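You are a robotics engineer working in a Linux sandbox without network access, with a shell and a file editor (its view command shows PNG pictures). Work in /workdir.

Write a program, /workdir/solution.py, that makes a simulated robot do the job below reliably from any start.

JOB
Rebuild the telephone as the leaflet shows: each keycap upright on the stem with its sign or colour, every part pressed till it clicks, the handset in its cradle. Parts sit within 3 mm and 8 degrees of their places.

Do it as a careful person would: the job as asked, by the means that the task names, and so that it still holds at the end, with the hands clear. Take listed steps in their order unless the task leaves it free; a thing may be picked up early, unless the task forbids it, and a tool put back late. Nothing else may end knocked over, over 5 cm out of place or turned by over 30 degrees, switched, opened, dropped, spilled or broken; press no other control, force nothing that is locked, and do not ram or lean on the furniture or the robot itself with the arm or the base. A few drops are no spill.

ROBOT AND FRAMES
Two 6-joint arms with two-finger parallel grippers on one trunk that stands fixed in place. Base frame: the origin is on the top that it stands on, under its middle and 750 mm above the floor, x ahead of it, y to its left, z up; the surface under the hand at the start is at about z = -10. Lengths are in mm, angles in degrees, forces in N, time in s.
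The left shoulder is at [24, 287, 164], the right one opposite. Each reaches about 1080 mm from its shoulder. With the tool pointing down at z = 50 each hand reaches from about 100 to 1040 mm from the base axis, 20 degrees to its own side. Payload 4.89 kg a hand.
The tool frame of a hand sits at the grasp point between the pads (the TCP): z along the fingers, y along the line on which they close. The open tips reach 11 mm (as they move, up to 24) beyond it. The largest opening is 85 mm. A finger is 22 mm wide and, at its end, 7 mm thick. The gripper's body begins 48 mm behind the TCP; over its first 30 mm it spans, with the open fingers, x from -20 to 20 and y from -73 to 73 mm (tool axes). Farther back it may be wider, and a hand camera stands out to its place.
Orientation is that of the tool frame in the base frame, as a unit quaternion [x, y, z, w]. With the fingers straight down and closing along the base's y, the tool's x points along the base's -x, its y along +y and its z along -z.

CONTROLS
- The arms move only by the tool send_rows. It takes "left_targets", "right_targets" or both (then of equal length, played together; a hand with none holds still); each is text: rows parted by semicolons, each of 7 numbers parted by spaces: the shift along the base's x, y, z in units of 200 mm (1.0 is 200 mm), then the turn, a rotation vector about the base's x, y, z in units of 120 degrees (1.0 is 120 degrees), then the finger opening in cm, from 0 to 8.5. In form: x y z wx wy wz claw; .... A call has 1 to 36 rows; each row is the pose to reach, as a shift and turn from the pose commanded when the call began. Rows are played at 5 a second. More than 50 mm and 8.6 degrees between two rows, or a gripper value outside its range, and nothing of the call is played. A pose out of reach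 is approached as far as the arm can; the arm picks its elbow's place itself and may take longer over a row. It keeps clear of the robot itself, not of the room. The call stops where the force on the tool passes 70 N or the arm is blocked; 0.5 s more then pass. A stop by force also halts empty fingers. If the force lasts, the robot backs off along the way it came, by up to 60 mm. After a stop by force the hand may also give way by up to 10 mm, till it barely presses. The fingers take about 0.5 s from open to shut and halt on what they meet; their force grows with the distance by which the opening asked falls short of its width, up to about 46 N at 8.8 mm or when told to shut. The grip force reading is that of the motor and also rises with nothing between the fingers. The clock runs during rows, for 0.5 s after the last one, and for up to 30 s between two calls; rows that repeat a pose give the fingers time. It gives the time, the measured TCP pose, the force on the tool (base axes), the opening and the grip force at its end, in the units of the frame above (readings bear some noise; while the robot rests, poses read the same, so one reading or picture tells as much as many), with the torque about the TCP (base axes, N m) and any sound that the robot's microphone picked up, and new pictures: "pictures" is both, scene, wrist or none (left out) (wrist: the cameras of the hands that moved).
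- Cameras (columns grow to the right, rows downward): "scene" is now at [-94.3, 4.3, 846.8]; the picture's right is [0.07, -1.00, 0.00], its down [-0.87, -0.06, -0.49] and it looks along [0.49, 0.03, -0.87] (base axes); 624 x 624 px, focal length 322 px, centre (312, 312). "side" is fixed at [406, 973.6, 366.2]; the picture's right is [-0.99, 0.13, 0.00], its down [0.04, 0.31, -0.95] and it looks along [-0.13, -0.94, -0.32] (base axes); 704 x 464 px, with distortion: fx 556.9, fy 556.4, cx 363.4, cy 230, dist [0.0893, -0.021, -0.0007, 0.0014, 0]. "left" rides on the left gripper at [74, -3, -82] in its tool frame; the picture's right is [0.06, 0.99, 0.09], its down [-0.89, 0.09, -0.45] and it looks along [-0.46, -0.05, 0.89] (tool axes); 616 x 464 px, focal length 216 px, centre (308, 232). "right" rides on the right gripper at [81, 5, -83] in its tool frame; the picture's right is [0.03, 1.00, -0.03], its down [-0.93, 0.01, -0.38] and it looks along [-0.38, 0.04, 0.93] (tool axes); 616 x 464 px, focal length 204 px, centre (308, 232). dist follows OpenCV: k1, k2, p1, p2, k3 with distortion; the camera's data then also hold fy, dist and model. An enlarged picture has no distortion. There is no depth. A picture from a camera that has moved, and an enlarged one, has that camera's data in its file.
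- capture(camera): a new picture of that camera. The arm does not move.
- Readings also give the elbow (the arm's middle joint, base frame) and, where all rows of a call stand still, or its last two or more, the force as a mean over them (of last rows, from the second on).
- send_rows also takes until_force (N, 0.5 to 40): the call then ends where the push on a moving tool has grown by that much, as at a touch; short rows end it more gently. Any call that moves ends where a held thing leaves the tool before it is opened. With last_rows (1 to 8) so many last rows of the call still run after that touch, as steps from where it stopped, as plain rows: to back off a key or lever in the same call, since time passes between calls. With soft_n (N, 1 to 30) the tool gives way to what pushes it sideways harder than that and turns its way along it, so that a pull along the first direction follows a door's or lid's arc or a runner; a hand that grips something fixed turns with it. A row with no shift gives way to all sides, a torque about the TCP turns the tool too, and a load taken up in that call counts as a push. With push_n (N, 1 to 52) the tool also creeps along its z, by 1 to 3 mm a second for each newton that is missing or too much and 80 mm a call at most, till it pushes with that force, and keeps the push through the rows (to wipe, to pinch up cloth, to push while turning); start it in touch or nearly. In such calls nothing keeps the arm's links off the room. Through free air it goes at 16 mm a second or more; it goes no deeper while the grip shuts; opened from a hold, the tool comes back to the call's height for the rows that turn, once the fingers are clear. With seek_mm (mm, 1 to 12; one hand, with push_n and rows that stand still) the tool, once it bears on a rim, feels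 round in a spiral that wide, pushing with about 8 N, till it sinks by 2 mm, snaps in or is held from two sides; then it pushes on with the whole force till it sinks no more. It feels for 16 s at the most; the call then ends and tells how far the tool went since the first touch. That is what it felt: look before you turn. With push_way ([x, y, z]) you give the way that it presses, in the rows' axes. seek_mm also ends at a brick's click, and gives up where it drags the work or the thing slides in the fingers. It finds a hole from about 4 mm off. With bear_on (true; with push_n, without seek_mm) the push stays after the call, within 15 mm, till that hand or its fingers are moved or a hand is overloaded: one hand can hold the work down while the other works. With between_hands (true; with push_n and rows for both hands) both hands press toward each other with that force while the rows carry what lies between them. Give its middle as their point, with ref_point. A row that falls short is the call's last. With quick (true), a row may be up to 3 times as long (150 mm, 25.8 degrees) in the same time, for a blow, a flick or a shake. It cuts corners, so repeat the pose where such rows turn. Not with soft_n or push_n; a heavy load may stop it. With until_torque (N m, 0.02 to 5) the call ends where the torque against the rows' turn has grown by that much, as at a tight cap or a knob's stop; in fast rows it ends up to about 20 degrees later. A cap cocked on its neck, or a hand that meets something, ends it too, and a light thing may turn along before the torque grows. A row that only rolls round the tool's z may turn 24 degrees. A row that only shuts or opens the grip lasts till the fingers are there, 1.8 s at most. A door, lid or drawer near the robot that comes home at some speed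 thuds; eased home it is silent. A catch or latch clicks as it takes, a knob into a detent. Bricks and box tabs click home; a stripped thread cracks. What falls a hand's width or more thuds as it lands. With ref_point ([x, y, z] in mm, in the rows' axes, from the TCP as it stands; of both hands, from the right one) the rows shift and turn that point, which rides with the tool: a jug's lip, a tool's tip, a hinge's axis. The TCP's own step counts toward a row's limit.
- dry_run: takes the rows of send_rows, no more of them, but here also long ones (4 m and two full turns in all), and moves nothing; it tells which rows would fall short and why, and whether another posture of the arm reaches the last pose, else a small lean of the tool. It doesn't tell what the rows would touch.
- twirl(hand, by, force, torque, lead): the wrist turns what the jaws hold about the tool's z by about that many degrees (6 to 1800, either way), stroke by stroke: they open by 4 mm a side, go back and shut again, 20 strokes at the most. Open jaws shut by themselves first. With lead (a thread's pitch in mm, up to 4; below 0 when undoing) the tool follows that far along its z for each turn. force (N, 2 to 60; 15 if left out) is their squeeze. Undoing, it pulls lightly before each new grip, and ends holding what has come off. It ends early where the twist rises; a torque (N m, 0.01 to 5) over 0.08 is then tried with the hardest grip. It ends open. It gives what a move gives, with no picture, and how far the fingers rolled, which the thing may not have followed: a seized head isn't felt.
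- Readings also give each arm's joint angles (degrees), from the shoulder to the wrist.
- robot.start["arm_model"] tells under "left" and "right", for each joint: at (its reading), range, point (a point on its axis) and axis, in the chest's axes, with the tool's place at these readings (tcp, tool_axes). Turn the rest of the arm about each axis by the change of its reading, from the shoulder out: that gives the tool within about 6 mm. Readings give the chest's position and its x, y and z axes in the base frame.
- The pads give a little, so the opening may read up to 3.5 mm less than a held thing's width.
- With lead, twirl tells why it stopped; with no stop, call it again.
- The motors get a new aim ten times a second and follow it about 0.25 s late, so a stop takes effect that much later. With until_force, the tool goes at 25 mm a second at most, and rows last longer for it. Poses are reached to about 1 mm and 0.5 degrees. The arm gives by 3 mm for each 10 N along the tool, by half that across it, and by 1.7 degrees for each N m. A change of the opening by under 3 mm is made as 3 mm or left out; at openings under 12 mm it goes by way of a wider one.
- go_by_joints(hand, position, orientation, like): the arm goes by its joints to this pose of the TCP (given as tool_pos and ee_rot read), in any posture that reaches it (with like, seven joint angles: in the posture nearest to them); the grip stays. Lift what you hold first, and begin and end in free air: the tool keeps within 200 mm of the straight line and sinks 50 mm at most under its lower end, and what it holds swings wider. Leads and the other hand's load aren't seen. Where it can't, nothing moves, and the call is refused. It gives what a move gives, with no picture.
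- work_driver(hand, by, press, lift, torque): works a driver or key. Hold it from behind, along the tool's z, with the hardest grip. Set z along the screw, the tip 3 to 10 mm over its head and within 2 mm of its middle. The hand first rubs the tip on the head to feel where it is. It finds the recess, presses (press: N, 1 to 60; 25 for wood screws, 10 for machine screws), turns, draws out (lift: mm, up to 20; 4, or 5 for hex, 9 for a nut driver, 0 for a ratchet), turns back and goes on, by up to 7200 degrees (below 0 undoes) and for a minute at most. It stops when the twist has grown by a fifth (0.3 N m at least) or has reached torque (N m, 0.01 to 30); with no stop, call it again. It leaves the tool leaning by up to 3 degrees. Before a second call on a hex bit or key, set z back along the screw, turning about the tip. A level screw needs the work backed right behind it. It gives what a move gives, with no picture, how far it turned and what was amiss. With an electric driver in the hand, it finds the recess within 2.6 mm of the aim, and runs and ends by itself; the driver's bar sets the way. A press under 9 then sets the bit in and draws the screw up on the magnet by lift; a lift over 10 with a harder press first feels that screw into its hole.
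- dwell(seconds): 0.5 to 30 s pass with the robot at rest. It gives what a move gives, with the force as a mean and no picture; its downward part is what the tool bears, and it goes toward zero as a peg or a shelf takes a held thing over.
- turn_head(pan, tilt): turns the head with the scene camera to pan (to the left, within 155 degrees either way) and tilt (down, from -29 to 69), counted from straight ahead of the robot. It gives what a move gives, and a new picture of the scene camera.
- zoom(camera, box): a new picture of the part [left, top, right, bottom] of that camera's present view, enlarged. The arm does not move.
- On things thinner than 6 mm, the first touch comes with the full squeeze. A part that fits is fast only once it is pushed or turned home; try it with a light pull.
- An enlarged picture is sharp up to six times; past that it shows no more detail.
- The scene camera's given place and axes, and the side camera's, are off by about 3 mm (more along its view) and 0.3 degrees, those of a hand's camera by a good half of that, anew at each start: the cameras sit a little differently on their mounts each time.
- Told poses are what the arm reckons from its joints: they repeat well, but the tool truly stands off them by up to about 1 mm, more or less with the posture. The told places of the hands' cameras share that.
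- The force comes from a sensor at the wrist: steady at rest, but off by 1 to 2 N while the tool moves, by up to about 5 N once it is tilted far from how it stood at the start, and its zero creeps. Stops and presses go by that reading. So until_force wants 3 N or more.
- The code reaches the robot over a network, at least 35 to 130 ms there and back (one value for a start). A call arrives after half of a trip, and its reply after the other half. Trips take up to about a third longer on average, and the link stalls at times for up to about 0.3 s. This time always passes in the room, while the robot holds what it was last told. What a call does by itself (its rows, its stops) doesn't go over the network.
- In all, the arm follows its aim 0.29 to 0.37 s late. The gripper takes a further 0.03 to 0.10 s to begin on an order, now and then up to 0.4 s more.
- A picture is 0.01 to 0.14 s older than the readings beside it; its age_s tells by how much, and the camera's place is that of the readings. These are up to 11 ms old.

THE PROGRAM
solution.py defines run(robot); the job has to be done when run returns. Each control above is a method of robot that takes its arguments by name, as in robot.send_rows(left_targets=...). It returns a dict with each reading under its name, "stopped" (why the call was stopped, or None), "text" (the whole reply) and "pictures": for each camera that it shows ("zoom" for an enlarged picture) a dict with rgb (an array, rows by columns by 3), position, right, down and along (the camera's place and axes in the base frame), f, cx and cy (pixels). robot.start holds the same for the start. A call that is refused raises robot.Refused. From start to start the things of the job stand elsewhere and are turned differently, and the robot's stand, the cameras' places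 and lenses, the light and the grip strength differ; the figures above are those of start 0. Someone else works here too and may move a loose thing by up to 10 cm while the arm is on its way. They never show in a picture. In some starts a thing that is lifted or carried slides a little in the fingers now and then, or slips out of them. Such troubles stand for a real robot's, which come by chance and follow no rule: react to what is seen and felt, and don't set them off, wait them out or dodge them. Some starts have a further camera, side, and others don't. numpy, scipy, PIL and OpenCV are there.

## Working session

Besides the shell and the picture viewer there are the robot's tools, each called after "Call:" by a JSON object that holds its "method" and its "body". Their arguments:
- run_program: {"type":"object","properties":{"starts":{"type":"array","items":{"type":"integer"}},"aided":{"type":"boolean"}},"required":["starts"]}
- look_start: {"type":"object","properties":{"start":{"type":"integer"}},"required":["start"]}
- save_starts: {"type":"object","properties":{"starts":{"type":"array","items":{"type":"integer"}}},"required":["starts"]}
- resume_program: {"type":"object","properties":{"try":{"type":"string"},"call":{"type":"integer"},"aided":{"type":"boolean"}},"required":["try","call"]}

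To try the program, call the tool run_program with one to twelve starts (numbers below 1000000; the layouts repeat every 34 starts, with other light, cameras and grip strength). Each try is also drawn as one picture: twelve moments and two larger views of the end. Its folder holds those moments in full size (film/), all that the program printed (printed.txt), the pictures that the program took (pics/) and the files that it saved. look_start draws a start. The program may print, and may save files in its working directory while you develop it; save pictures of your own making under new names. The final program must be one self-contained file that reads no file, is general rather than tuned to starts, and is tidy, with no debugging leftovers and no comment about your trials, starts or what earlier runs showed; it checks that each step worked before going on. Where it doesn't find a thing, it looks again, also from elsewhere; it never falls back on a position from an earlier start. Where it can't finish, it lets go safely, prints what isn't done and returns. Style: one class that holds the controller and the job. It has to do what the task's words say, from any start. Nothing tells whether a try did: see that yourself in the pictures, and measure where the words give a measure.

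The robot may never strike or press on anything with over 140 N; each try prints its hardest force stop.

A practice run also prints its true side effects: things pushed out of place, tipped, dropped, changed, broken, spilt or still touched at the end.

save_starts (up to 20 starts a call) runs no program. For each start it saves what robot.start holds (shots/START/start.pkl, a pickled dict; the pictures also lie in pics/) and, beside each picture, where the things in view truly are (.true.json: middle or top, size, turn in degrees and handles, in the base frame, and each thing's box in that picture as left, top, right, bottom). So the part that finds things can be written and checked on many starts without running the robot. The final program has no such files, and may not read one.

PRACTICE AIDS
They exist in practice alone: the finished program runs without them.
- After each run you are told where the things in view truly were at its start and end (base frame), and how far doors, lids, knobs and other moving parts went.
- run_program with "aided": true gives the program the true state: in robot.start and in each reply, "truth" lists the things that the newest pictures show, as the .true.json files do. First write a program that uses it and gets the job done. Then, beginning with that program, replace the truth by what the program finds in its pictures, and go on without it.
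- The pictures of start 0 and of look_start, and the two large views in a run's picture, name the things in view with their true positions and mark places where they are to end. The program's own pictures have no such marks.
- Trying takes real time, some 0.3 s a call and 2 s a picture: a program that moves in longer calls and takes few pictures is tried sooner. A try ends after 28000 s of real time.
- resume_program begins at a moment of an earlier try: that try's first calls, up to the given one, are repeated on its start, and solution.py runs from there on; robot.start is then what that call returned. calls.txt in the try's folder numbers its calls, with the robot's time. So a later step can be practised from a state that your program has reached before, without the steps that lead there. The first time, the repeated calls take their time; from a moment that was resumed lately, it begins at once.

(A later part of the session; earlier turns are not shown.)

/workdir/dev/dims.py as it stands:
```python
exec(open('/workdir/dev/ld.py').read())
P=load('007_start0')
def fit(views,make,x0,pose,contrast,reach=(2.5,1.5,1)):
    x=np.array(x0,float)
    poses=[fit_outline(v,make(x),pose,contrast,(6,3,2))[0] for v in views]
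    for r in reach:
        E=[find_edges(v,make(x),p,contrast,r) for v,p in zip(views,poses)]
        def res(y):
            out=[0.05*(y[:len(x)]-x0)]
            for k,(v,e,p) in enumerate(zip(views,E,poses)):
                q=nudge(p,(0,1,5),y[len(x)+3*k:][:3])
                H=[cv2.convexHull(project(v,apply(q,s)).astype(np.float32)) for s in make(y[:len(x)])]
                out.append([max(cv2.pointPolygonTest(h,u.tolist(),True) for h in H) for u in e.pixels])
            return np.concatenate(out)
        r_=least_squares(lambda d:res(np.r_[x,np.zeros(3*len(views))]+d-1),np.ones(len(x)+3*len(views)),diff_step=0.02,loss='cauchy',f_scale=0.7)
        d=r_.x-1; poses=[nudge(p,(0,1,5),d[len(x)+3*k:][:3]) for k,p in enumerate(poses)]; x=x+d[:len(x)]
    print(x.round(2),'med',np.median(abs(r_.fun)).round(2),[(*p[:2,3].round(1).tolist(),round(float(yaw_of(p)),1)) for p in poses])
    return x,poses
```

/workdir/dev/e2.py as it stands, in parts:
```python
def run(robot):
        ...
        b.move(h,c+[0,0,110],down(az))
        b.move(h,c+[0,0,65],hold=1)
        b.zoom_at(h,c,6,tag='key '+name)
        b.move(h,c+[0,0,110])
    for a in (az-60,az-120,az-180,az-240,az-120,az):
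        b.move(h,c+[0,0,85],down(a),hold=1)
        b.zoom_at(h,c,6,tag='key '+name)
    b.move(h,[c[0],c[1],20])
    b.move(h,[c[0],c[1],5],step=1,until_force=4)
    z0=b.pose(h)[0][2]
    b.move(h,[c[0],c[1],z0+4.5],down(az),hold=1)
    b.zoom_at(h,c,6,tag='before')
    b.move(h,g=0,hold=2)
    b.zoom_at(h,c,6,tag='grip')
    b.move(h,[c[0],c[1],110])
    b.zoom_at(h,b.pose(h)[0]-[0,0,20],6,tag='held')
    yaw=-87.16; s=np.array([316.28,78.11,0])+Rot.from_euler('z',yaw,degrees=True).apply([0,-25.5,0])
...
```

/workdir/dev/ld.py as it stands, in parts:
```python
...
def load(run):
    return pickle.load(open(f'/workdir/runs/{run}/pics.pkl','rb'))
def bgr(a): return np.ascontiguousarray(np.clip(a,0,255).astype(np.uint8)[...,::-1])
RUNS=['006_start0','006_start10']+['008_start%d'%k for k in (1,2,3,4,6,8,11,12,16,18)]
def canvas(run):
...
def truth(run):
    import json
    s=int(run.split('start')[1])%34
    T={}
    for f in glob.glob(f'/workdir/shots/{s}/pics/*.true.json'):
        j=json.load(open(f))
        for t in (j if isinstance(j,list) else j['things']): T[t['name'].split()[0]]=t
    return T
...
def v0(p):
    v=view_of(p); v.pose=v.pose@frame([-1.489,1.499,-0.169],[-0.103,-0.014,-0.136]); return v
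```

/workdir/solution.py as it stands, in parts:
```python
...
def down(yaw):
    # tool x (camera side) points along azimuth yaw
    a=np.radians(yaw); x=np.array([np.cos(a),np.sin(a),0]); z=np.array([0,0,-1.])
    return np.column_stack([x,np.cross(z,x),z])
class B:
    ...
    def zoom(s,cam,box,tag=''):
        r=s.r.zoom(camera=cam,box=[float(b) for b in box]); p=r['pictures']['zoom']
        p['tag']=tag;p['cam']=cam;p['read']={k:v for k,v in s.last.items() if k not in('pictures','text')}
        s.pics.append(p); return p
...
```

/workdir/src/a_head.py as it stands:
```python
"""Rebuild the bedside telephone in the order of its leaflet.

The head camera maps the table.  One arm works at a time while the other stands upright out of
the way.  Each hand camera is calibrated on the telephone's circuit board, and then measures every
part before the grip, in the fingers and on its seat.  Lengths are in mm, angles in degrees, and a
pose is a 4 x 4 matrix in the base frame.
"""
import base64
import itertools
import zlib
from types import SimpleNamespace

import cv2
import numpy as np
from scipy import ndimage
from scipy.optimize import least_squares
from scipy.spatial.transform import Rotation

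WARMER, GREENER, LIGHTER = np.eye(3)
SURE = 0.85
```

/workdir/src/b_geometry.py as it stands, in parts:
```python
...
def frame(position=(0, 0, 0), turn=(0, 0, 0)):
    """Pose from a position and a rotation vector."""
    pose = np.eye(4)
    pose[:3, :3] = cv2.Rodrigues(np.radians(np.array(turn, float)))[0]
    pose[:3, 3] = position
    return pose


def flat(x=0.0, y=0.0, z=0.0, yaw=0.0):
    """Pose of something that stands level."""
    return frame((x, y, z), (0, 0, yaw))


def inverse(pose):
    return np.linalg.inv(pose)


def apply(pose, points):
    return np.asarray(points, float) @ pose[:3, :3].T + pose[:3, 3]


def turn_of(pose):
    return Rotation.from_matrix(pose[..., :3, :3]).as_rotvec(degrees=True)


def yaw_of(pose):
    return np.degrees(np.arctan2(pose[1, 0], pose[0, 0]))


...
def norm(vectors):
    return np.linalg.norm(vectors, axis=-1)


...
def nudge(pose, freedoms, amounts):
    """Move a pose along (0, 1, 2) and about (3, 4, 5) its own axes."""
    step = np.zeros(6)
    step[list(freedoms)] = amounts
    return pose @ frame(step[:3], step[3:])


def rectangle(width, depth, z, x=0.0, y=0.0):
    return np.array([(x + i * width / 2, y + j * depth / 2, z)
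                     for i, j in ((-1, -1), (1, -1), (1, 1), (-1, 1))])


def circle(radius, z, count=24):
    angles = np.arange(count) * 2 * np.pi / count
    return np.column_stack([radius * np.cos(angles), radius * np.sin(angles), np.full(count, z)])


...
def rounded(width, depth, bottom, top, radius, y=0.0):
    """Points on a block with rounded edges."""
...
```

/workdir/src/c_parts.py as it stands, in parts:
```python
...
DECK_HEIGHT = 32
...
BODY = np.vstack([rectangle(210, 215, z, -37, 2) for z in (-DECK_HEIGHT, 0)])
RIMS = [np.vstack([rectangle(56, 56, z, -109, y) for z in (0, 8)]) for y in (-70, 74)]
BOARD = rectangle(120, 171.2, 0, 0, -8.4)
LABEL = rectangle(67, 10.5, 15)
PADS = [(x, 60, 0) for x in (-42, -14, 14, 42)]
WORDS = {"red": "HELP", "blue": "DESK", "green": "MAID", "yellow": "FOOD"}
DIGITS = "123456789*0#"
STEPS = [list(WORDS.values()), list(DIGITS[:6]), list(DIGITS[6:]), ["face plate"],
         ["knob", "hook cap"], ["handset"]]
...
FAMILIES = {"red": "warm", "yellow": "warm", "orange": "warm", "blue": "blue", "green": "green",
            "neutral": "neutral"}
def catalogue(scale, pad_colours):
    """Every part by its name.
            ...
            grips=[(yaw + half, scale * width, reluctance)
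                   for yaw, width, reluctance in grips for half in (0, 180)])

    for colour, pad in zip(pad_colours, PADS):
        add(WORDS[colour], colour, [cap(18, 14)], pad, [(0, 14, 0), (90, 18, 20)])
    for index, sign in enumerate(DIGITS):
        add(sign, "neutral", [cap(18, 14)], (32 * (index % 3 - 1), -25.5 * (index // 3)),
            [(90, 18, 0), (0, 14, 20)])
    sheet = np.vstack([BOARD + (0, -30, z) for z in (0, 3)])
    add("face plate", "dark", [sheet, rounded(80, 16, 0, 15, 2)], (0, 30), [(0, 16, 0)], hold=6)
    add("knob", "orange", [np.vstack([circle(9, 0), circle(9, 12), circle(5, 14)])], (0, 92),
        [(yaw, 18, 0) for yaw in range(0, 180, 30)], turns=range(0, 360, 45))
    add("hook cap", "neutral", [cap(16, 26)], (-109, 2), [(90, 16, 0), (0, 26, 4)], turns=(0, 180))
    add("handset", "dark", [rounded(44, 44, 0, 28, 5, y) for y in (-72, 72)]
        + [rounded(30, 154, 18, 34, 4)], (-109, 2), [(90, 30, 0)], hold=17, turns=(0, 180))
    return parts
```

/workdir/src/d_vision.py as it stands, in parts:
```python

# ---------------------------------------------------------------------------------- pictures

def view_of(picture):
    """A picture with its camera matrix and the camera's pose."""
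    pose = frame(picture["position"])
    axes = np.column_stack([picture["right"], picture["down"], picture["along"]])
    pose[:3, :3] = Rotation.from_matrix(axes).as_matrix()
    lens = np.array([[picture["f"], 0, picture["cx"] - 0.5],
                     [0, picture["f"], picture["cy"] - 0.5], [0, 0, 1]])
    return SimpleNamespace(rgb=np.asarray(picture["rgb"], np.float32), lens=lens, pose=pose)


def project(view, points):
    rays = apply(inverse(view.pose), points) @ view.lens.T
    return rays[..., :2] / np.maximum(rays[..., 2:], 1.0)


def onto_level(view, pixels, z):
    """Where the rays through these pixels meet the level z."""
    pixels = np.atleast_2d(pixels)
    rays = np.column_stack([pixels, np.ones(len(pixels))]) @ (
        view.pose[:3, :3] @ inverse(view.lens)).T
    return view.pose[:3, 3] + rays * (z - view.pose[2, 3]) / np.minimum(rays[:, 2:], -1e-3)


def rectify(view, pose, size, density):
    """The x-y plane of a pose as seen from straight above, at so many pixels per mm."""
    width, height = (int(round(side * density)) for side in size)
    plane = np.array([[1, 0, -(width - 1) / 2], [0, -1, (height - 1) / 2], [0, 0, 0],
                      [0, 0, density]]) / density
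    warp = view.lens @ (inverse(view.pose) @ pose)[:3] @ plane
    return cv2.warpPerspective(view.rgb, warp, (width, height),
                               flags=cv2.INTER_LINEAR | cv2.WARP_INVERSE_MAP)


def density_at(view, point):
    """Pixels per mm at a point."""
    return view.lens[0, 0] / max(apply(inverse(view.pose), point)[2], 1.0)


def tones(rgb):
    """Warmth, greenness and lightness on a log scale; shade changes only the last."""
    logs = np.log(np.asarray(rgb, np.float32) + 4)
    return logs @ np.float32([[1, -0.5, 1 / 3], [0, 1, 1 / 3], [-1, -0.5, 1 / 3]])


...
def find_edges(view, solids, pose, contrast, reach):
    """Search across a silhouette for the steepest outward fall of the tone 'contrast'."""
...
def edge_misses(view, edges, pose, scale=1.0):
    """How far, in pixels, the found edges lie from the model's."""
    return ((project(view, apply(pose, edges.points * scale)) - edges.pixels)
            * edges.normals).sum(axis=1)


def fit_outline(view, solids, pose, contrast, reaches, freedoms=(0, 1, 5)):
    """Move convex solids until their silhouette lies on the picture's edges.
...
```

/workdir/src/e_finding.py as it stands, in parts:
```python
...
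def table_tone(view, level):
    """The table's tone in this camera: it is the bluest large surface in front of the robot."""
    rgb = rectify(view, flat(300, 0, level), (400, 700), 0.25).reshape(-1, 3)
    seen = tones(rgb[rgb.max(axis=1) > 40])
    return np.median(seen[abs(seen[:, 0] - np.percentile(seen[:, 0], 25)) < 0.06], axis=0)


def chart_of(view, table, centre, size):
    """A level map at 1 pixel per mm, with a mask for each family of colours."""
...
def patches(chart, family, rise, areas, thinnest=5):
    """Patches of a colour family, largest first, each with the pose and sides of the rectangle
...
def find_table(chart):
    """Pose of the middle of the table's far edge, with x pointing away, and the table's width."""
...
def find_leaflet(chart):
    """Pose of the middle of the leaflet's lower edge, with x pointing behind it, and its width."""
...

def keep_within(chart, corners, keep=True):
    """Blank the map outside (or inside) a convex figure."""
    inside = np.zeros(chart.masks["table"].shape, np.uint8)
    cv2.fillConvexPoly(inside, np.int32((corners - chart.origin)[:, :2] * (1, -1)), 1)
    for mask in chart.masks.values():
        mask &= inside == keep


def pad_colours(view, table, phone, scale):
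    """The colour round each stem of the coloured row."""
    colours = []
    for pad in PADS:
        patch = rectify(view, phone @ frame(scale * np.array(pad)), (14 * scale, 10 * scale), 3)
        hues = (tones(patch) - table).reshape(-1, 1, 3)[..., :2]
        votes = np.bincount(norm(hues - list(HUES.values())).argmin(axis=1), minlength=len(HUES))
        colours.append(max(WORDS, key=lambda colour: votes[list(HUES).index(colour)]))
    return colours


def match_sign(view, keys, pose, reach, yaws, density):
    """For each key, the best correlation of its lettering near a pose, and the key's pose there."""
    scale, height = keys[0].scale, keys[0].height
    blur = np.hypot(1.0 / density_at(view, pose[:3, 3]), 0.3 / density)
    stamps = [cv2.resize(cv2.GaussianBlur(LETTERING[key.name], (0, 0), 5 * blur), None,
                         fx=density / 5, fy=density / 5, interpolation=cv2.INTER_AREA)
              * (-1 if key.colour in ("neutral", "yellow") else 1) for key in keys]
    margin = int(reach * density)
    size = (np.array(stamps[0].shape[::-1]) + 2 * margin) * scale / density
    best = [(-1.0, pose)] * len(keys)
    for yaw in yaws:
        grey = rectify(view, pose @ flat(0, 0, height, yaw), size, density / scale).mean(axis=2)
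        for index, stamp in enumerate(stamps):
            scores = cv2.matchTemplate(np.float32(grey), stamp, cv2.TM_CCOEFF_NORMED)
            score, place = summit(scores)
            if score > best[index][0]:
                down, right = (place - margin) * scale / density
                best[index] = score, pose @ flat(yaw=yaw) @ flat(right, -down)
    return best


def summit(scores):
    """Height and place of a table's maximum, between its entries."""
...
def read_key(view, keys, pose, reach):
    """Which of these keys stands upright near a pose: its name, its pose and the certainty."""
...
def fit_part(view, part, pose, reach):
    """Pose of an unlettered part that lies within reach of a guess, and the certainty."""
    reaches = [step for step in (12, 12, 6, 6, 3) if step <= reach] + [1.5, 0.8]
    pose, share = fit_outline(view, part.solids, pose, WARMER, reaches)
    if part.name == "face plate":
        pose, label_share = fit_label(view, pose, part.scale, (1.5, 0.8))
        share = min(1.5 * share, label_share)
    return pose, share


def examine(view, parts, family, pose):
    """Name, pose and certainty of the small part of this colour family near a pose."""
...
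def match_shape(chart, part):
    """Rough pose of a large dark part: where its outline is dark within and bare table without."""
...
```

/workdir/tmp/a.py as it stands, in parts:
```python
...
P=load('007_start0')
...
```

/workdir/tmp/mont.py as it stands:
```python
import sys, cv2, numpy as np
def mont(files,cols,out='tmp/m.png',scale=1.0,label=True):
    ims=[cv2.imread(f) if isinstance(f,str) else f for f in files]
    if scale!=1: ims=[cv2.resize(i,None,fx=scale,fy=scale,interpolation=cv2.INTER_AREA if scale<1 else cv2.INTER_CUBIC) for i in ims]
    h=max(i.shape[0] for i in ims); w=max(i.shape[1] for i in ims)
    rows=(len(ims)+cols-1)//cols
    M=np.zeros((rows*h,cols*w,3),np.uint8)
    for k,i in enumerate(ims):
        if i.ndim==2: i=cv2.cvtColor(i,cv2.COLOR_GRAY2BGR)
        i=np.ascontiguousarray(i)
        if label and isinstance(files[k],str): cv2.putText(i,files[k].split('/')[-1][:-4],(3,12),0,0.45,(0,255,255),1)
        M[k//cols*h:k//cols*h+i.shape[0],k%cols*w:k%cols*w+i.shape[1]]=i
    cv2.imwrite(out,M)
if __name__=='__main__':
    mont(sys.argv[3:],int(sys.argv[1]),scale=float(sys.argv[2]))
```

```bash
cd /workdir && cat >> src/e_finding.py <<'EOF'

def calibrate(views, mark, contrast, phone, scale, free_scale):
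    """Make several views of one flat mark on the telephone agree.

    Returns the correction of the camera's pose, the telephone's pose and the scale.
    """
    found = []
    for view in views:
        pose, _ = fit_outline(view, [scale * mark], phone, contrast, (12, 6))
        pose, share = fit_outline(view, [scale * mark], pose, contrast, (3, 1.5, 1), range(6))
        if share < 0.5:
            raise RuntimeError("the telephone is not where it was")
        found.append(find_edges(view, [scale * mark], pose, contrast, 1))

    def misses(x):
        fix, pose = frame(x[:3], x[3:6]), nudge(phone, (0, 1, 2, 5), x[6:10])
        priors = x / (2, 2, 2, 0.15, 0.15, 0.15, 20, 20, 20, 5, 5 if free_scale else 0.02)
        return np.concatenate([priors] + [
            edge_misses(SimpleNamespace(lens=view.lens, pose=view.pose @ fix), edges, pose,
                        1 + x[10] / 100) for view, edges in zip(views, found)])

    x = least_squares(misses, np.zeros(11), loss="soft_l1").x
    return frame(x[:3], x[3:6]), nudge(phone, (0, 1, 2, 5), x[6:10]), scale * (1 + x[10] / 100)

EOF
cp dev/dims.py tmp/a.py; cat >> tmp/a.py <<'EOF'
np.set_printoptions(suppress=True,linewidth=200)
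H=np.array([(x,y) for x in (-32,0,32) for y in (0,-25.5,-51,-76.5)]+[(x,60) for x in (-42,-14,14,42)])
D=[];E=[]
for run in RUNS[2:]:
    T=truth(run)['telephone']; s=T['size'][1]/215
    ph=flat(*T['centre'][:2],T['foot_top_z'][0]+32*s,T['yaw'])@flat(37*s,-2*s)
    V=[view_of(p) for p in load(run) if p['tag']=='base']
    fix,p2,s2=calibrate(V,BOARD,GREENER,ph@flat(5,4,3,1),s*1.01,True)
    print(run,fix[:3,3].round(1),turn_of(fix).round(2),(inverse(ph)@p2)[:3,3].round(1),round(s2/s,4))
    for v in V:
        v.pose=v.pose@fix; d=[]
        for h in H:
            g=rectify(v,p2@flat(*h*s2),(24*s2,20*s2),10/s2).min(-1)
            t=np.zeros((160,200),np.float32); cv2.rectangle(t,(11,11),(188,148),1,5)
            sc,pl=summit(cv2.matchTemplate(g,cv2.GaussianBlur(t,(0,0),2),cv2.TM_CCOEFF_NORMED)); d.append((pl-20)[::-1]*(0.1,-0.1))
        D.append(d)
        e=[]
        for sol,h in ((np.vstack([rectangle(8,5,0),rectangle(8,5,4.8),rectangle(5.6,2.6,6)]),(-109,2)),(np.vstack([circle(4,0,12),circle(4,6.8,12),circle(2.8,8,12)]),(0,92))):
            q=p2@flat(h[0]*s2,h[1]*s2); r,sh=fit_outline(v,[sol*s2],q,LIGHTER,(2,1),(0,1)); e.append((inverse(q)@r)[:2,3] if sh>0.5 else (np.nan,np.nan))
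        E.append(e)
print(np.median(D,0).T.round(2)); print(np.nanmedian(E,0),np.nanstd(E,0))
D=[]
for v in [v0(P[i]) for i in (24,25,26)]:
    p,_=fit_outline(v,[rectangle(67.4,10.6,15)],flat(435,-278,-10,-63),LIGHTER,(3,1.5,.8))
    w=tones(rectify(v,p@flat(0,-30,1.5),(130,200),5))[...,0]; th=np.mean(np.percentile(w[100:-100,60:-60],[10,70]))
    n,l,st,c=cv2.connectedComponentsWithStats(np.uint8(w<th)); c=(c[(st[:,4]>5000)&(st[:,4]<9000)]-(324.5,499.5))/(5,-5)
    D.append([c[norm(c-h).argmin()]-h for h in H])
print(np.median(D,0).T.round(2))
EOF
python tmp/a.py
```

```text
008_start1 [-1.6 -0.2  0.1] [ 0.18 -0.09 -0.04] [ 0.4 -0.3 -1.3] 1.0202
008_start2 [-2.5  0.2 -0.5] [0.43 0.31 0.06] [ -0.6  -0.5 -11.6] 1.0612
008_start3 [0.5 0.7 0.3] [ 0.32 -0.04 -0.01] [-0.2  0.4 -1.7] 1.02
008_start4 [-0.9  0.7 -0.5] [0.17 0.05 0.04] [ 0.6 -1.6 -5.5] 1.0413
008_start6 [-1.8 -0.  -0.1] [ 0.06 -0.03 -0.02] [-0.2 -0.2 -3. ] 1.0217
008_start8 [-1.6  0.9  0.4] [-0.03  0.04  0.01] [ -0.1   0.1 -10.7] 1.0695
008_start11 [-1.2 -2.7 -0.5] [0.35 0.14 0.07] [ 0.3 -0.4 -3.2] 0.9972
008_start12 [-1.4 -0.7 -0.3] [0.21 0.03 0.02] [-0.2 -0.5 -1.5] 1.0015
008_start16 [-1.5  1.1  0. ] [0.14 0.05 0.01] [-0.3 -0.5 -4. ] 1.0119
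008_start18 [-0.3 -0.4 -0.2] [ 0.15 -0.22 -0.07] [ 0.1  0.6 -2.9] 1.0405
[[ 0.14  0.14  0.11  0.09  0.   -0.   -0.    0.   -0.11 -0.12 -0.09 -0.08  0.22  0.09 -0.04 -0.18]
 [-0.2   0.    0.09  0.13 -0.2   0.01  0.1   0.14 -0.18  0.02  0.11  0.14 -0.43 -0.41 -0.43 -0.39]]
[[ 0.32347513 -0.21593332]
 [-0.05264598 -0.00014921]] [[0.25451216 0.18791301]
 [0.20840805 0.2630278 ]]
[[-0.08 -0.06 -0.16 -0.16  0.27  0.29  0.26  0.31  0.56  0.57  0.57  0.59 -0.26  0.09  0.35  0.57]
 [-0.49 -0.75 -1.05 -1.34 -0.44 -0.74 -1.07 -1.42 -0.47 -0.73 -1.02 -1.39  0.04  0.14  0.03  0.03]]
```

```bash
cd /workdir && python - <<'EOF'
s=open('src/c_parts.py').read()
s=s.replace('rectangle(120, 171.2, 0, 0, -8.4)','rectangle(120.4, 171.9, 0, 0, -8.25)').replace('LABEL = rectangle(67, 10.5, 15)','LABEL = rectangle(66.8, 10.5, 15, -0.2, 0.2)')
s=s.replace('rounded(44, 44, 0, 28, 5, y)','rounded(44, 44, 0, 29, 8, y)').replace('rounded(30, 154, 18, 34, 4)','rounded(30.5, 154, 18, 34, 2.5)')
s=s.replace('sheet = np.vstack([BOARD + (0, -30, z) for z in (0, 3)])','sheet = np.vstack([rectangle(119.6, 170.3, z, 0, -38.5) for z in (0, 3)])')
open('src/c_parts.py','w').write(s)
EOF
cat > tmp/a.py <<'EOF'
exec(open('/workdir/dev/ld.py').read())
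src=open('src/e_finding.py').read()
out=[];J=[]
for run in RUNS[1:]:
    T=truth(run); z=-5; s=T['telephone']['size'][1]/215
    v=view_of(pickle.load(open(f'tmp/pan_{run}.pkl','rb'))); C=canvas(run); V=view_of(C)
    ch=chart_of(v,table_tone(v,z),(350,0,z),(1000,1696)); tp,tw=find_table(ch); keep_within(ch,apply(tp,rectangle(850,tw-10,0,-430)))
    for fam in ('warm','blue','green','neutral'):
        for p in patches(ch,fam,10,(60,900)):
            if p.pose[0,3]<500 and norm(p.pose[:2,3]-T['telephone']['centre'][:2])>130:
                u=np.maximum(project(V,p.pose[:3,3]).astype(int)-100,0); L=V.lens.copy(); L[:2,2]-=u
                J.append((SimpleNamespace(rgb=V.rgb[u[1]:u[1]+200,u[0]:u[0]+200].copy(),lens=L,pose=V.pose),s,fam,flat(0,0,-10)@p.pose))
pickle.dump(J,open('tmp/J.pkl','wb'))
for bl in (1.0,0.7,0.45):
    exec(src.replace('np.hypot(1.0 /','np.hypot(%g /'%bl))
    R=[examine(V,catalogue(s,list(WORDS)),fam,p) for V,s,fam,p in J]
    print(bl,np.histogram([r[2] for r in R],np.arange(0.5,1.01,0.05))[0])
for (V,s,fam,p),r in sorted(zip(J,R),key=lambda a:-a[1][2]):
    if 0.6<r[2]<0.87:
        im=bgr(rectify(V,r[1]@flat(0,0,13*s),(30,24),4)); cv2.putText(im,'%s %.2f'%(r[0],r[2]),(0,10),0,0.4,(0,255,255)); out.append(im)
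mont(out,15)
EOF
python tmp/a.py
```

```text
1.0 [ 6 10 15 16 13 10 13 65 85 12]
0.7 [  8  14  13   7   6   6   3  20  57 105]
0.45 [ 16  12   9   6   2   3   1   5  30 152]
```

View /workdir/tmp/m.png

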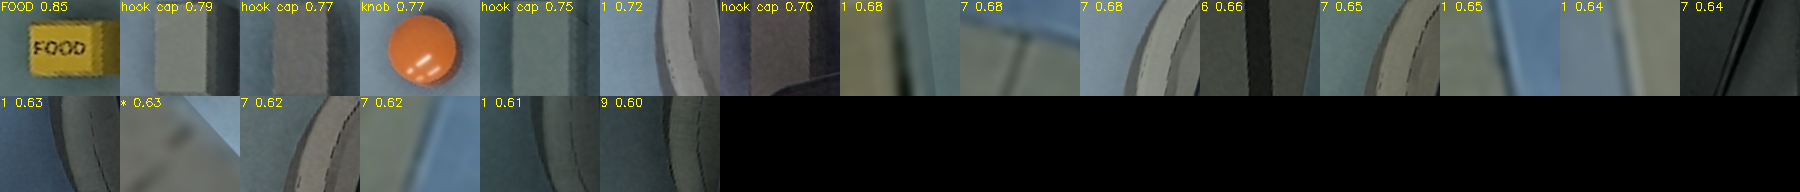

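```bash
cd /workdir && cat > src/f_arms.py <<'EOF'

# ---------------------------------------------------------------------------------- the arms
# A stance is (heading, reach, height of the tool, pitch, tilt, roll).  Each entry belongs to one
# or two joints, so a straight line between two stances is a move that the arm can follow.
# The arms are modelled as balls (x, y, z, radius), everything else as rounded blocks.

SIDES = {"left": 1, "right": -1}
UPPER_ARM, FOREARM, WRIST_LINK, WRIST_OFFSET, HAND_LENGTH, FINGERTIP = 425, 392, 100, 134, 242, 23.6
DOWN = frame(turn=(0, 180, 0))
STIFFNESS = 3.1
ROW_SHIFT, ROW_TURN = 45, 8.3
STANCE_SPEEDS = np.array([22, 220, 220, 35, 35, 40])


def shoulder(hand):
    return np.array([60.0, 420 * SIDES[hand], 164])


def stances_of(hand, poses):
    poses = np.reshape(poses, (-1, 4, 4))
    x, y, _ = (poses[:, :3, 3] - HAND_LENGTH * poses[:, :3, 2] - shoulder(hand)).T
    reach = np.sqrt(np.maximum(x * x + y * y - WRIST_OFFSET ** 2, 1))
    heading = np.arctan2(y, x) + SIDES[hand] * np.arctan2(WRIST_OFFSET, reach)
    wrist = (Rotation.from_euler("z", -heading[:, None])
             * Rotation.from_matrix((poses @ DOWN)[:, :3, :3]))
    return np.column_stack([np.degrees(heading), reach, poses[:, 2, 3],
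                            wrist.as_euler("YXZ", degrees=True)])


def poses_of(hand, stances):
    swing = Rotation.from_euler("z", stances[:, :1], degrees=True)
    poses = np.tile(np.eye(4), (len(stances), 1, 1))
    poses[:, :3, :3] = (swing * Rotation.from_euler("YXZ", stances[:, 3:], degrees=True)).as_matrix()
    poses = poses @ DOWN
    wrist = swing.apply(stances[:, 1:2] * (1, 0, 0) - (0, WRIST_OFFSET * SIDES[hand], 0))
    poses[:, :3, 3] = shoulder(hand) + wrist + HAND_LENGTH * poses[:, :3, 2]
    poses[:, 2, 3] = stances[:, 2]
    return poses


def hand_balls(opening):
    """Fingers, gripper body and camera, in the tool's frame."""
    half = opening / 2
    finger = [(x, half + 3.8, z, 3.9) for x in (-7.5, 0, 7.5) for z in (20, 13, 6, -1)]
    finger += [(x, half + out, z, radius) for x in (-9, 9)
               for out, z, radius in ((9, -14, 10), (22, -27, 13), (34, -46, 16))]
    finger += [(0, 52, -68, 23), (0, 22, -62, 26), (-42, 14, -98, 22), (78, 14, -100, 28)]
    body = [(0, 0, z, 42) for z in (-105, -135, -165, -200, -235, -262)]
    return np.vstack([finger, np.multiply(finger, (1, -1, 1, 1)), body])


def arm_balls(hand, stances, carried):
    """Balls of the upper arm, the forearm and what the tool carries; and the joints' reserve."""
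    poses = poses_of(hand, stances)
    pitch = np.radians(stances[:, 3])
    wrist = stances[:, 1] + 1j * (poses[:, 2, 3] - HAND_LENGTH * poses[:, 2, 2] - shoulder(hand)[2])
    cuff = wrist - WRIST_LINK * np.exp(-1j * pitch)
    span = abs(cuff)
    cosine = (UPPER_ARM ** 2 + span ** 2 - FOREARM ** 2) / (2 * UPPER_ARM * span)
    elbow = UPPER_ARM * cuff / span * np.exp(1j * np.arccos(np.clip(cosine, -1, 1)))

    def link(start, start_offset, end, end_offset, radius, count):
        upright = np.linspace(start, end, count, axis=1)
        inward = SIDES[hand] * np.linspace(start_offset, end_offset, count)
        level = (upright.real - 1j * inward) * np.exp(1j * np.radians(stances[:, :1]))
        return (np.stack([level.real, level.imag, upright.imag, np.zeros(level.shape)], axis=2)
                + (*shoulder(hand), radius))

    upper = link(0 * elbow, 138, elbow, 138, 66, 8)
    lower = np.hstack([link(elbow, 70, elbow, 10, 66, 2), link(elbow, 7, cuff, 7, 52, 9),
                       link(cuff, 50, cuff, WRIST_OFFSET, 50, 3),
                       link(cuff, WRIST_OFFSET, wrist, WRIST_OFFSET, 48, 3)])
    tool = np.tile(carried, (len(poses), 1, 1))
    tool[..., :3] = carried[:, :3] @ poses[:, :3, :3].transpose(0, 2, 1) + poses[:, None, :3, 3]
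    reserve = np.min([800 - span, span - 140, 171 - abs(stances[:, 5]), 165 - abs(stances[:, 0])],
                     axis=0)
    return upper, lower, tool, reserve


def block(pose, corners, margin):
    """The block that holds these corners, grown by a margin."""
    low, high = np.min(corners, axis=0), np.max(corners, axis=0)
    return inverse(pose @ frame((low + high) / 2)), (high - low) / 2, margin


def robot_blocks():
    """The two feet of the arms, and the post with its bracket, pole and head."""
    level = flat()
    feet = [block(frame(shoulder(hand) * (1, 1, 0)), [(0, 0, 0), (0, 0, top)], radius)
            for hand in SIDES for top, radius in ((15, 80), (205, 68))]
    return feet + [block(level, [(0, 0, -20), (0, 0, 22)], 62),
                   block(level, [(-38, -38, 0), (38, 38, 88)], 8),
                   block(level, [(-75, -27, 88), (72, 27, 108)], 10),
                   block(frame((-3, 0, 108), (0, -11.9, 0)), [(0, 0, 0), (0, 0, 720)], 38),
                   block(frame((-130, 0, 860)), [(0, 0, 0)], 75)]


def distance_to(blocks, points):
    nearest = np.full(np.shape(points)[:-1], np.inf)
    for into, half, margin in blocks:
        beyond = abs(apply(into, points)) - half
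        distance = norm(np.maximum(beyond, 0)) + np.minimum(beyond.max(axis=-1), 0)
        nearest = np.minimum(nearest, distance - margin)
    return nearest


def clearance(hand, stances, carried, blocks):
    """For each stance, the least room between the arm and the blocks, itself or its limits."""
    upper, lower, tool, reserve = arm_balls(hand, stances, carried)
    balls = np.hstack([upper[:, 1:], lower, tool])
    outer = (distance_to(blocks, balls[..., :3]) - balls[..., 3]).min(axis=1)
    own = norm(tool[:, :, None, :3] - upper[:, None, :, :3]) - tool[..., 3:] - upper[:, None, :, 3]
    return np.min([outer, own.min(axis=(1, 2)) - 15, reserve], axis=0)


def duration(first, second):
    """Roughly the seconds that the move between two stances takes."""
    return norm((first - second) / STANCE_SPEEDS)


def sweep(hand, start, end):
    """Stances from one to another, each within a row's length of the one before."""
    poses = poses_of(hand, np.linspace(start, end, 21))
    shift = norm(np.diff(poses[:, :3, 3], axis=0)).max() / ROW_SHIFT
    turn = norm(turn_of(inverse(poses[:-1]) @ poses[1:])).max() / ROW_TURN
    return np.linspace(start, end, int(20 * max(shift, turn)) + 2)[1:]


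def line(start, end, step=ROW_SHIFT):
    """Poses on the straight way from one to another."""
    shift, turn = end[:3, 3] - start[:3, 3], turn_of(inverse(start) @ end)
    count = int(max(norm(shift) / step, norm(turn) / ROW_TURN)) + 1
    return [frame(shift * share) @ start @ frame(turn=turn * share)
            for share in np.arange(1, count + 1) / count]


def route(start, goal, room):
    """The quickest chain of stances from start to goal on which room(stances) stays positive."""
    least = min(room(np.array([start, goal])).min(), 0) - 1

    def is_free(first, second):
        return room(np.linspace(first, second, int(12 * duration(first, second)) + 3)).min() > least

    if is_free(start, goal):
        return [start, goal]
    random = np.random.default_rng(0)
    shares = np.clip(random.uniform(-0.4, 1.4, (400, 3)), 0, 1)[:, [0, 0, 0, 1, 1, 2]]
    detours = random.uniform((-20, -250, 0, 0, 0, 0), (20, 250, 350, 0, 0, 0), (400, 6))
    nodes = start + shares * (goal - start) + detours * random.uniform(0, 1, (400, 1))
    nodes = np.vstack([start, goal, nodes[room(nodes) > 5]])
    costs = duration(nodes[:, None], nodes) + 0.3
    for _ in range(1500):
        before = dijkstra(costs, indices=1, return_predecessors=True)[1]
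        if before[0] < 0:
            break
        chain = [0]
        while chain[-1] != 1:
            chain.append(before[chain[-1]])
        shut = [leg for leg in itertools.pairwise(chain) if not is_free(*nodes[list(leg)])]
        if not shut:
            return nodes[chain]
        for first, second in shut:
            costs[first, second] = costs[second, first] = np.inf
    raise RuntimeError("there is no free way")


def raised(pose, height):
    return flat(z=height) @ pose


def grip_pose(hold, yaw, lean):
    """The tool's pose on a part.  It leans about the line on which the fingers close."""
    sine, cosine = abs(np.sin(np.radians(lean))), np.cos(np.radians(lean))
    pivot = hold + max(11 * sine - 2, 0) + 10 * cosine
    return flat(0, 0, pivot, yaw) @ frame(turn=(0, lean, 0)) @ DOWN @ flat(z=10 - FINGERTIP)


def vantages(point, distance, leans, ahead=50):
    """Tool poses all round from which the hand's camera sees a point clear of the fingers."""
    return np.array([flat(*point, yaw) @ frame(turn=(0, lean, 0)) @ DOWN @ flat(-ahead, 0, -distance)
                     for yaw in range(0, 360, 15) for lean in leans])

EOF
cat > src/g_job.py <<'EOF'

# ---------------------------------------------------------------------------------- the job

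CRUISE = 64
RELEASE = 4


class Rebuilder:
    """Holds the controller and the job.  A step that did not work raises RuntimeError."""

    def __init__(self, robot):
        self.robot = robot
        self.reading = dict(robot.start)
        self.sounds = ""
        self.hand = "left"
        self.aims = {hand: self.tool(hand) for hand in SIDES}
        self.openings = dict.fromkeys(SIDES, 85.0)
        self.cameras = {hand: view_of(robot.start["pictures"][hand]) for hand in SIDES}
        self.mounts = {hand: inverse(self.tool(hand)) @ self.cameras[hand].pose for hand in SIDES}
        self.corrections = {}
        self.table_tones = {}
        self.level = -5.0
        self.scale = 1.0
        self.table = self.leaflet = self.phone = self.parts = self.held = None
        self.loose = {}
        self.seated = {}
        self.failed_grips = []

    # ------------------------------------------------------------------------------ moving

    def tool(self, hand=None):
        hand = hand or self.hand
        turn = Rotation.from_quat(self.reading[f"{hand}_ee_rot"]).as_rotvec(degrees=True)
        return frame(self.reading[f"{hand}_tool_pos"], turn)

    @property
    def aim(self):
        return self.aims[self.hand]

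    @property
    def width(self):
        return self.reading[f"{self.hand}_gripper_width"]

    @property
    def upward_force(self):
        return self.reading[f"{self.hand}_wrist_force"][2]

    def send(self, poses, opening=None, **options):
        """Play poses as rows.  Returns whether a touch that was asked for ended them."""
        if opening is not None:
            self.openings[self.hand] = opening
        far_round = max(gap(self.aim, pose)[1] for pose in poses) > 170
        for chunk in itertools.batched(poses, 20 if far_round else 36):
            rows = [[*(pose[:3, 3] - self.aim[:3, 3]) / 200, *turn_of(pose @ inverse(self.aim)) / 120,
                     self.openings[self.hand] / 10] for pose in chunk]
            text = ";".join(" ".join(f"{number:.5f}" for number in row) for row in rows)
            reply = self.robot.send_rows(**{f"{self.hand}_targets": text}, **options)
            self.reading.update(reply)
            self.sounds += f" {reply.get('heard') or ''}"
            self.aims[self.hand] = self.tool() if reply["stopped"] else chunk[-1]
            if reply["stopped"] and "until_force" in options:
                return True
            if reply["stopped"]:
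                raise RuntimeError(reply["stopped"])
        return False

    def go(self, poses, opening=None):
        """Move through free air, come to rest, and check that the tool has arrived."""
        self.send([*poses, poses[-1]], opening)
        distance, angle = gap(self.tool(), self.aim)
        if distance > 3 or angle > 2:
            self.aims[self.hand] = self.tool()
            raise RuntimeError("the arm fell short")
        error = inverse(self.aim) @ self.tool()
        self.aims[self.hand] = self.aim @ frame(error[:3, 3] / 3, turn_of(error) / 3)

    def travel(self, goal, opening=None):
        """Go to a pose above the work, on a way that keeps clear of everything."""
        lowest = self.level + CRUISE - 12
        blocks = self.surroundings(self.hand) + [block(flat(), [(-2e3,) * 3, (2e3, 2e3, lowest)], 0)]
        carried = hand_balls(self.width if opening is None else opening)
        if self.held:
            rim = apply(inverse(self.held.grip), footprint(self.held.part))
            carried = np.vstack([carried, np.column_stack([rim, np.full(len(rim), 4)])])
        start, end = stances_of(self.hand, [self.aim, goal])
        chain = route(start, end, lambda stances: clearance(self.hand, stances, carried, blocks))
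        stances = np.vstack([sweep(self.hand, *leg) for leg in itertools.pairwise(chain)])
        self.go(poses_of(self.hand, stances), opening)

    def rise(self, height):
        self.send(line(self.aim, raised(self.aim, height), 25))

    def set_fingers(self, opening):
        self.send([self.aim] * 2, opening)

    def park(self):
        """Stand the arm upright over its foot, out of the head camera's view."""
        side = SIDES[self.hand]
        stand = flat(-74, 175 * side, 705, -90 * side) @ DOWN
        if gap(self.aim, stand)[0] > 5:
            self.travel(stand, 20)

    def take_hand(self, hand):
        if hand != self.hand:
            self.park()
            self.hand = hand
        if hand not in self.corrections:
            self.calibrate_camera()

    # ------------------------------------------------------------------------------ obstacles

    def surroundings(self, hand):
        """What stands tall round an arm: the rest of the robot, the leaflet and the walls."""
        other, = set(SIDES) - {hand}
        stance = stances_of(other, self.aims[other])
        upper, lower, tool, _ = arm_balls(other, stance, np.array(
            [(0.0, 0, -10, 60), (20, 0, -90, 100), (0, 0, -200, 70)]))
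        blocks = robot_blocks() + [block(frame(ball[:3]), [(0, 0, 0)], ball[3] + 15)
                                   for ball in (*upper[0], *lower[0, ::2], *tool[0])]
        if self.table:
            edge, width = self.table
            blocks += [block(edge, [(15, -2e3, 0), (2e3, 2e3, 2e3)], 0)]
            blocks += [block(edge, [(-2e3, side * (width / 2 + 10), 0), (0, side * 2e3, 2e3)], 0)
                       for side in (-1, 1)]
            edge, width = self.leaflet
            blocks += [block(edge @ frame(turn=(0, 26, 0)),
                             [(0, -width / 2, 0), (300, width / 2, 345)], 14)]
        return blocks

    def work_blocks(self, apart_from):
        """The table, the telephone and all parts but one."""
        blocks = [block(flat(), [(-2e3,) * 3, (2e3, 2e3, self.level)], 0)]
        blocks += [block(self.phone, self.scale * solid, 1.5) for solid in (BODY, *RIMS)]
        placed = [(name, pose, 2.5) for name, pose in self.loose.items()]
        placed += [(name, self.phone @ seat, 0.3) for name, seat in self.seated.items()]
        return blocks + [block(pose, solid, margin) for name, pose, margin in placed
                         if name != apart_from for solid in self.parts[name].solids]

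    # ------------------------------------------------------------------------------ looking

    def picture(self, camera, box):
        reply = self.robot.zoom(camera=camera, box=[float(side) for side in box])
        view = view_of(reply["pictures"]["zoom"])
        view.pose = view.pose @ self.corrections.get(camera, flat())
        return view

    def close_up(self, point, span):
        """The hand camera's picture of about this many mm round a point."""
        whole = self.cameras[self.hand]
        whole.pose = self.tool() @ self.mounts[self.hand]
        size = np.array(whole.rgb.shape[1::-1])
        half = size / 2 * np.clip(span * density_at(whole, point) / size[1], 1 / 6, 1)
        middle = np.clip(project(whole, point), half, size - half)
        return self.picture(self.hand, [*middle - half, *middle + half])

    def panorama(self, camera, factor, rows):
        """Enlarged pictures of some rows of a camera's view, joined into one."""
        size = np.tile(self.cameras[camera].rgb.shape[1::-1], 2) / factor
        tiles = [[self.picture(camera, size * (column, row, column + 1, row + 1))
                  for column in range(factor)] for row in rows]
        view = tiles[0][0]
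        view.rgb = np.vstack([np.hstack([tile.rgb for tile in row]) for row in tiles])
        return view

    def phone_mark(self):
        """The flat figure by which the telephone is measured, and the tone that sets it off."""
        if "face plate" in self.seated:
            return LABEL + self.seated["face plate"][:3, 3] / self.scale, LIGHTER
        return BOARD, GREENER

    def calibrate_camera(self):
        """Look at the telephone from several sides, heights and leans, and make the views agree."""
        mark, contrast = self.phone_mark()
        centre = apply(self.phone, self.scale * mark.mean(axis=0))
        blocks = self.surroundings(self.hand) + self.work_blocks(None)
        views = []
        for roll, distance, lean in ((-80, 250, 0), (-80, 105, 0), (0, 115, -25), (80, 105, 0)):
            poses = vantages(centre, distance, [lean])
            stances = stances_of(self.hand, poses)
            cramped = np.maximum(10 - clearance(self.hand, stances, hand_balls(32), blocks), 0)
            self.travel(poses[(abs(stances[:, 5] - roll) + 100 * cramped).argmin()], 32)
            if not views:
                self.table_tones[self.hand] = table_tone(self.close_up(centre, np.inf), self.level)
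            views.append(self.close_up(centre, 1.15 * norm(mark[0] - mark[2])))
        self.corrections[self.hand], self.phone, self.scale = calibrate(
            views, mark, contrast, self.phone, self.scale, free_scale=not self.corrections)
        self.level = self.phone[2, 3] - self.scale * DECK_HEIGHT
        self.parts = catalogue(self.scale, self.pad_colours)

    def track_phone(self):
        """Measure the telephone anew from where the hand is."""
        mark, contrast = self.phone_mark()
        view = self.close_up(apply(self.phone, self.scale * mark.mean(axis=0)),
                             1.5 * norm(mark[0] - mark[2]))
        pose, share = fit_outline(view, [self.scale * mark], self.phone, contrast, (5, 2, 1))
        if share < 0.35:
            raise RuntimeError("the telephone is not where it was")
        self.phone = pose

    def survey(self):
        """Map the table with the head camera."""
        self.park()
        view = self.panorama("scene", 6, (1.5, 2.5, 3.5))
        table = table_tone(view, self.level)
        chart = chart_of(view, table, (380, 0, self.level), (1000, 1800))
        self.table = self.table or find_table(chart)
        self.crop(chart)
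        self.leaflet = self.leaflet or find_leaflet(chart)
        self.crop(chart)
        self.phone, scale = find_phone(view, chart, *self.phone_mark())
        if not self.parts:
            self.scale, self.pad_colours = scale, read_pads(view, table, self.phone, scale)
            self.parts = catalogue(self.scale, self.pad_colours)
        self.loose = self.find_parts(view, chart)

    def crop(self, chart):
        """Leave only the table top in a map."""
        edge, width = self.table
        keep_within(chart, apply(edge, rectangle(850, width - 10, 0, -430)))
        if self.leaflet:
            edge, width = self.leaflet
            keep_within(chart, apply(edge, [(-3, -width / 2 - 3, 0), (-3, width / 2 + 3, 0),
                                            (400, width, 0), (400, -width, 0)]), False)

    def find_parts(self, view, chart):
        """Poses of the loose parts that a picture shows, on the table or on the telephone."""
        deck = [block(self.phone, self.scale * BODY, 0)]
        readings = []
        for family in set(FAMILIES.values()):
            for patch in patches(chart, family, 10, (70, 1300)):
                pose = raised(patch.pose, -10)
                on_deck = onto_level(view, project(view, patch.pose[:3, 3]), self.phone[2, 3] + 10)
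                if distance_to(deck, on_deck - (0, 0, 15)) < 0:
                    pose[:3, 3] = on_deck[0] - (0, 0, 10)
                if patch.sides[0] < 45:
                    readings.append(examine(view, self.parts, family, pose))
                elif family == "neutral":
                    readings += [("face plate", *fit_part(
                        view, self.parts["face plate"], pose @ flat(yaw=yaw), 6)) for yaw in (0, 180)]
        handset = self.parts["handset"]
        readings.append(("handset", *fit_part(view, handset, match_shape(chart, handset), 12)))
        return {name: pose for name, pose, certainty in sorted(readings, key=lambda entry: entry[2])
                if certainty > SURE and name not in self.seated}

    def search(self, name):
        """Look for a part with the hand cameras, first where the robot hides the table from its head."""
        hidden = [(80, 0), (190, -570), (190, 570), (10, 90), (10, -90)]
        for x, y in hidden + list(itertools.product((220, 440), (-400, -130, 130, 400))):
            point = np.array([x, y, self.level])
            poses = vantages(point, 150, (-30, 0, 30), ahead=25)
            outlooks = []
            for hand in SIDES:
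                blocks, stances = self.surroundings(hand), stances_of(hand, poses)
                room = clearance(hand, stances, hand_balls(32), blocks + self.work_blocks(None))
                sight = distance_to(blocks, (point + (poses @ self.mounts[hand])[:, :3, 3]) / 2)
                costs = self.effort(hand, stances) - np.minimum(sight, 50)
                outlooks += [(cost, hand, pose) for cost, pose in zip(costs[room > 5], poses[room > 5])]
            if not outlooks:
                continue
            _, hand, pose = min(outlooks, key=lambda outlook: outlook[0])
            self.take_hand(hand)
            self.travel(pose, 32)
            view = self.panorama(hand, 3, (0, 1))
            chart = chart_of(view, self.table_tones[hand], (x, y, self.level), (480, 480))
            self.crop(chart)
            self.loose.update(self.find_parts(view, chart))
            if name in self.loose:
                return
        raise RuntimeError("it is nowhere to be seen")

    def measure(self, part, pose, reach):
        """Name and pose of what the hand camera shows where a part should be."""
        view = self.close_up(apply(pose, (0, 0, part.height)), 1.2 * np.ptp(footprint(part)) + 2 * reach)
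        if part.name in LETTERING:
            alike = [self.parts[name] for name in LETTERING if self.parts[name].colour == part.colour]
            name, pose, certainty = read_key(view, alike, pose, reach)
        else:
            name, (pose, certainty) = part.name, fit_part(view, part, pose, reach)
        if certainty < SURE:
            raise RuntimeError("it is not where it was")
        return name, pose

    # ------------------------------------------------------------------------------ choosing grips

    def effort(self, hand, stances):
        """Roughly the seconds it takes to bring a hand to these stances."""
        return duration(stances, stances_of(hand, self.aims[hand])) + 8 * (hand != self.hand)

    def hindrance(self, hand, poses, opening, part):
        """A cost for each tool pose: nothing in the open, infinite where the hand does not fit."""
        stances, carried = stances_of(hand, poses), hand_balls(opening)
        lifted = stances.copy()
        lifted[:, 2] += CRUISE
        blocks = self.surroundings(hand)
        room = clearance(hand, np.vstack([stances, lifted]), carried, blocks).reshape(2, -1).min(axis=0)
        fits = (room > 0) & (clearance(hand, stances, carried, self.work_blocks(part.name)) > 0)
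        return np.where(fits, np.maximum(20 - room, 0), np.inf)

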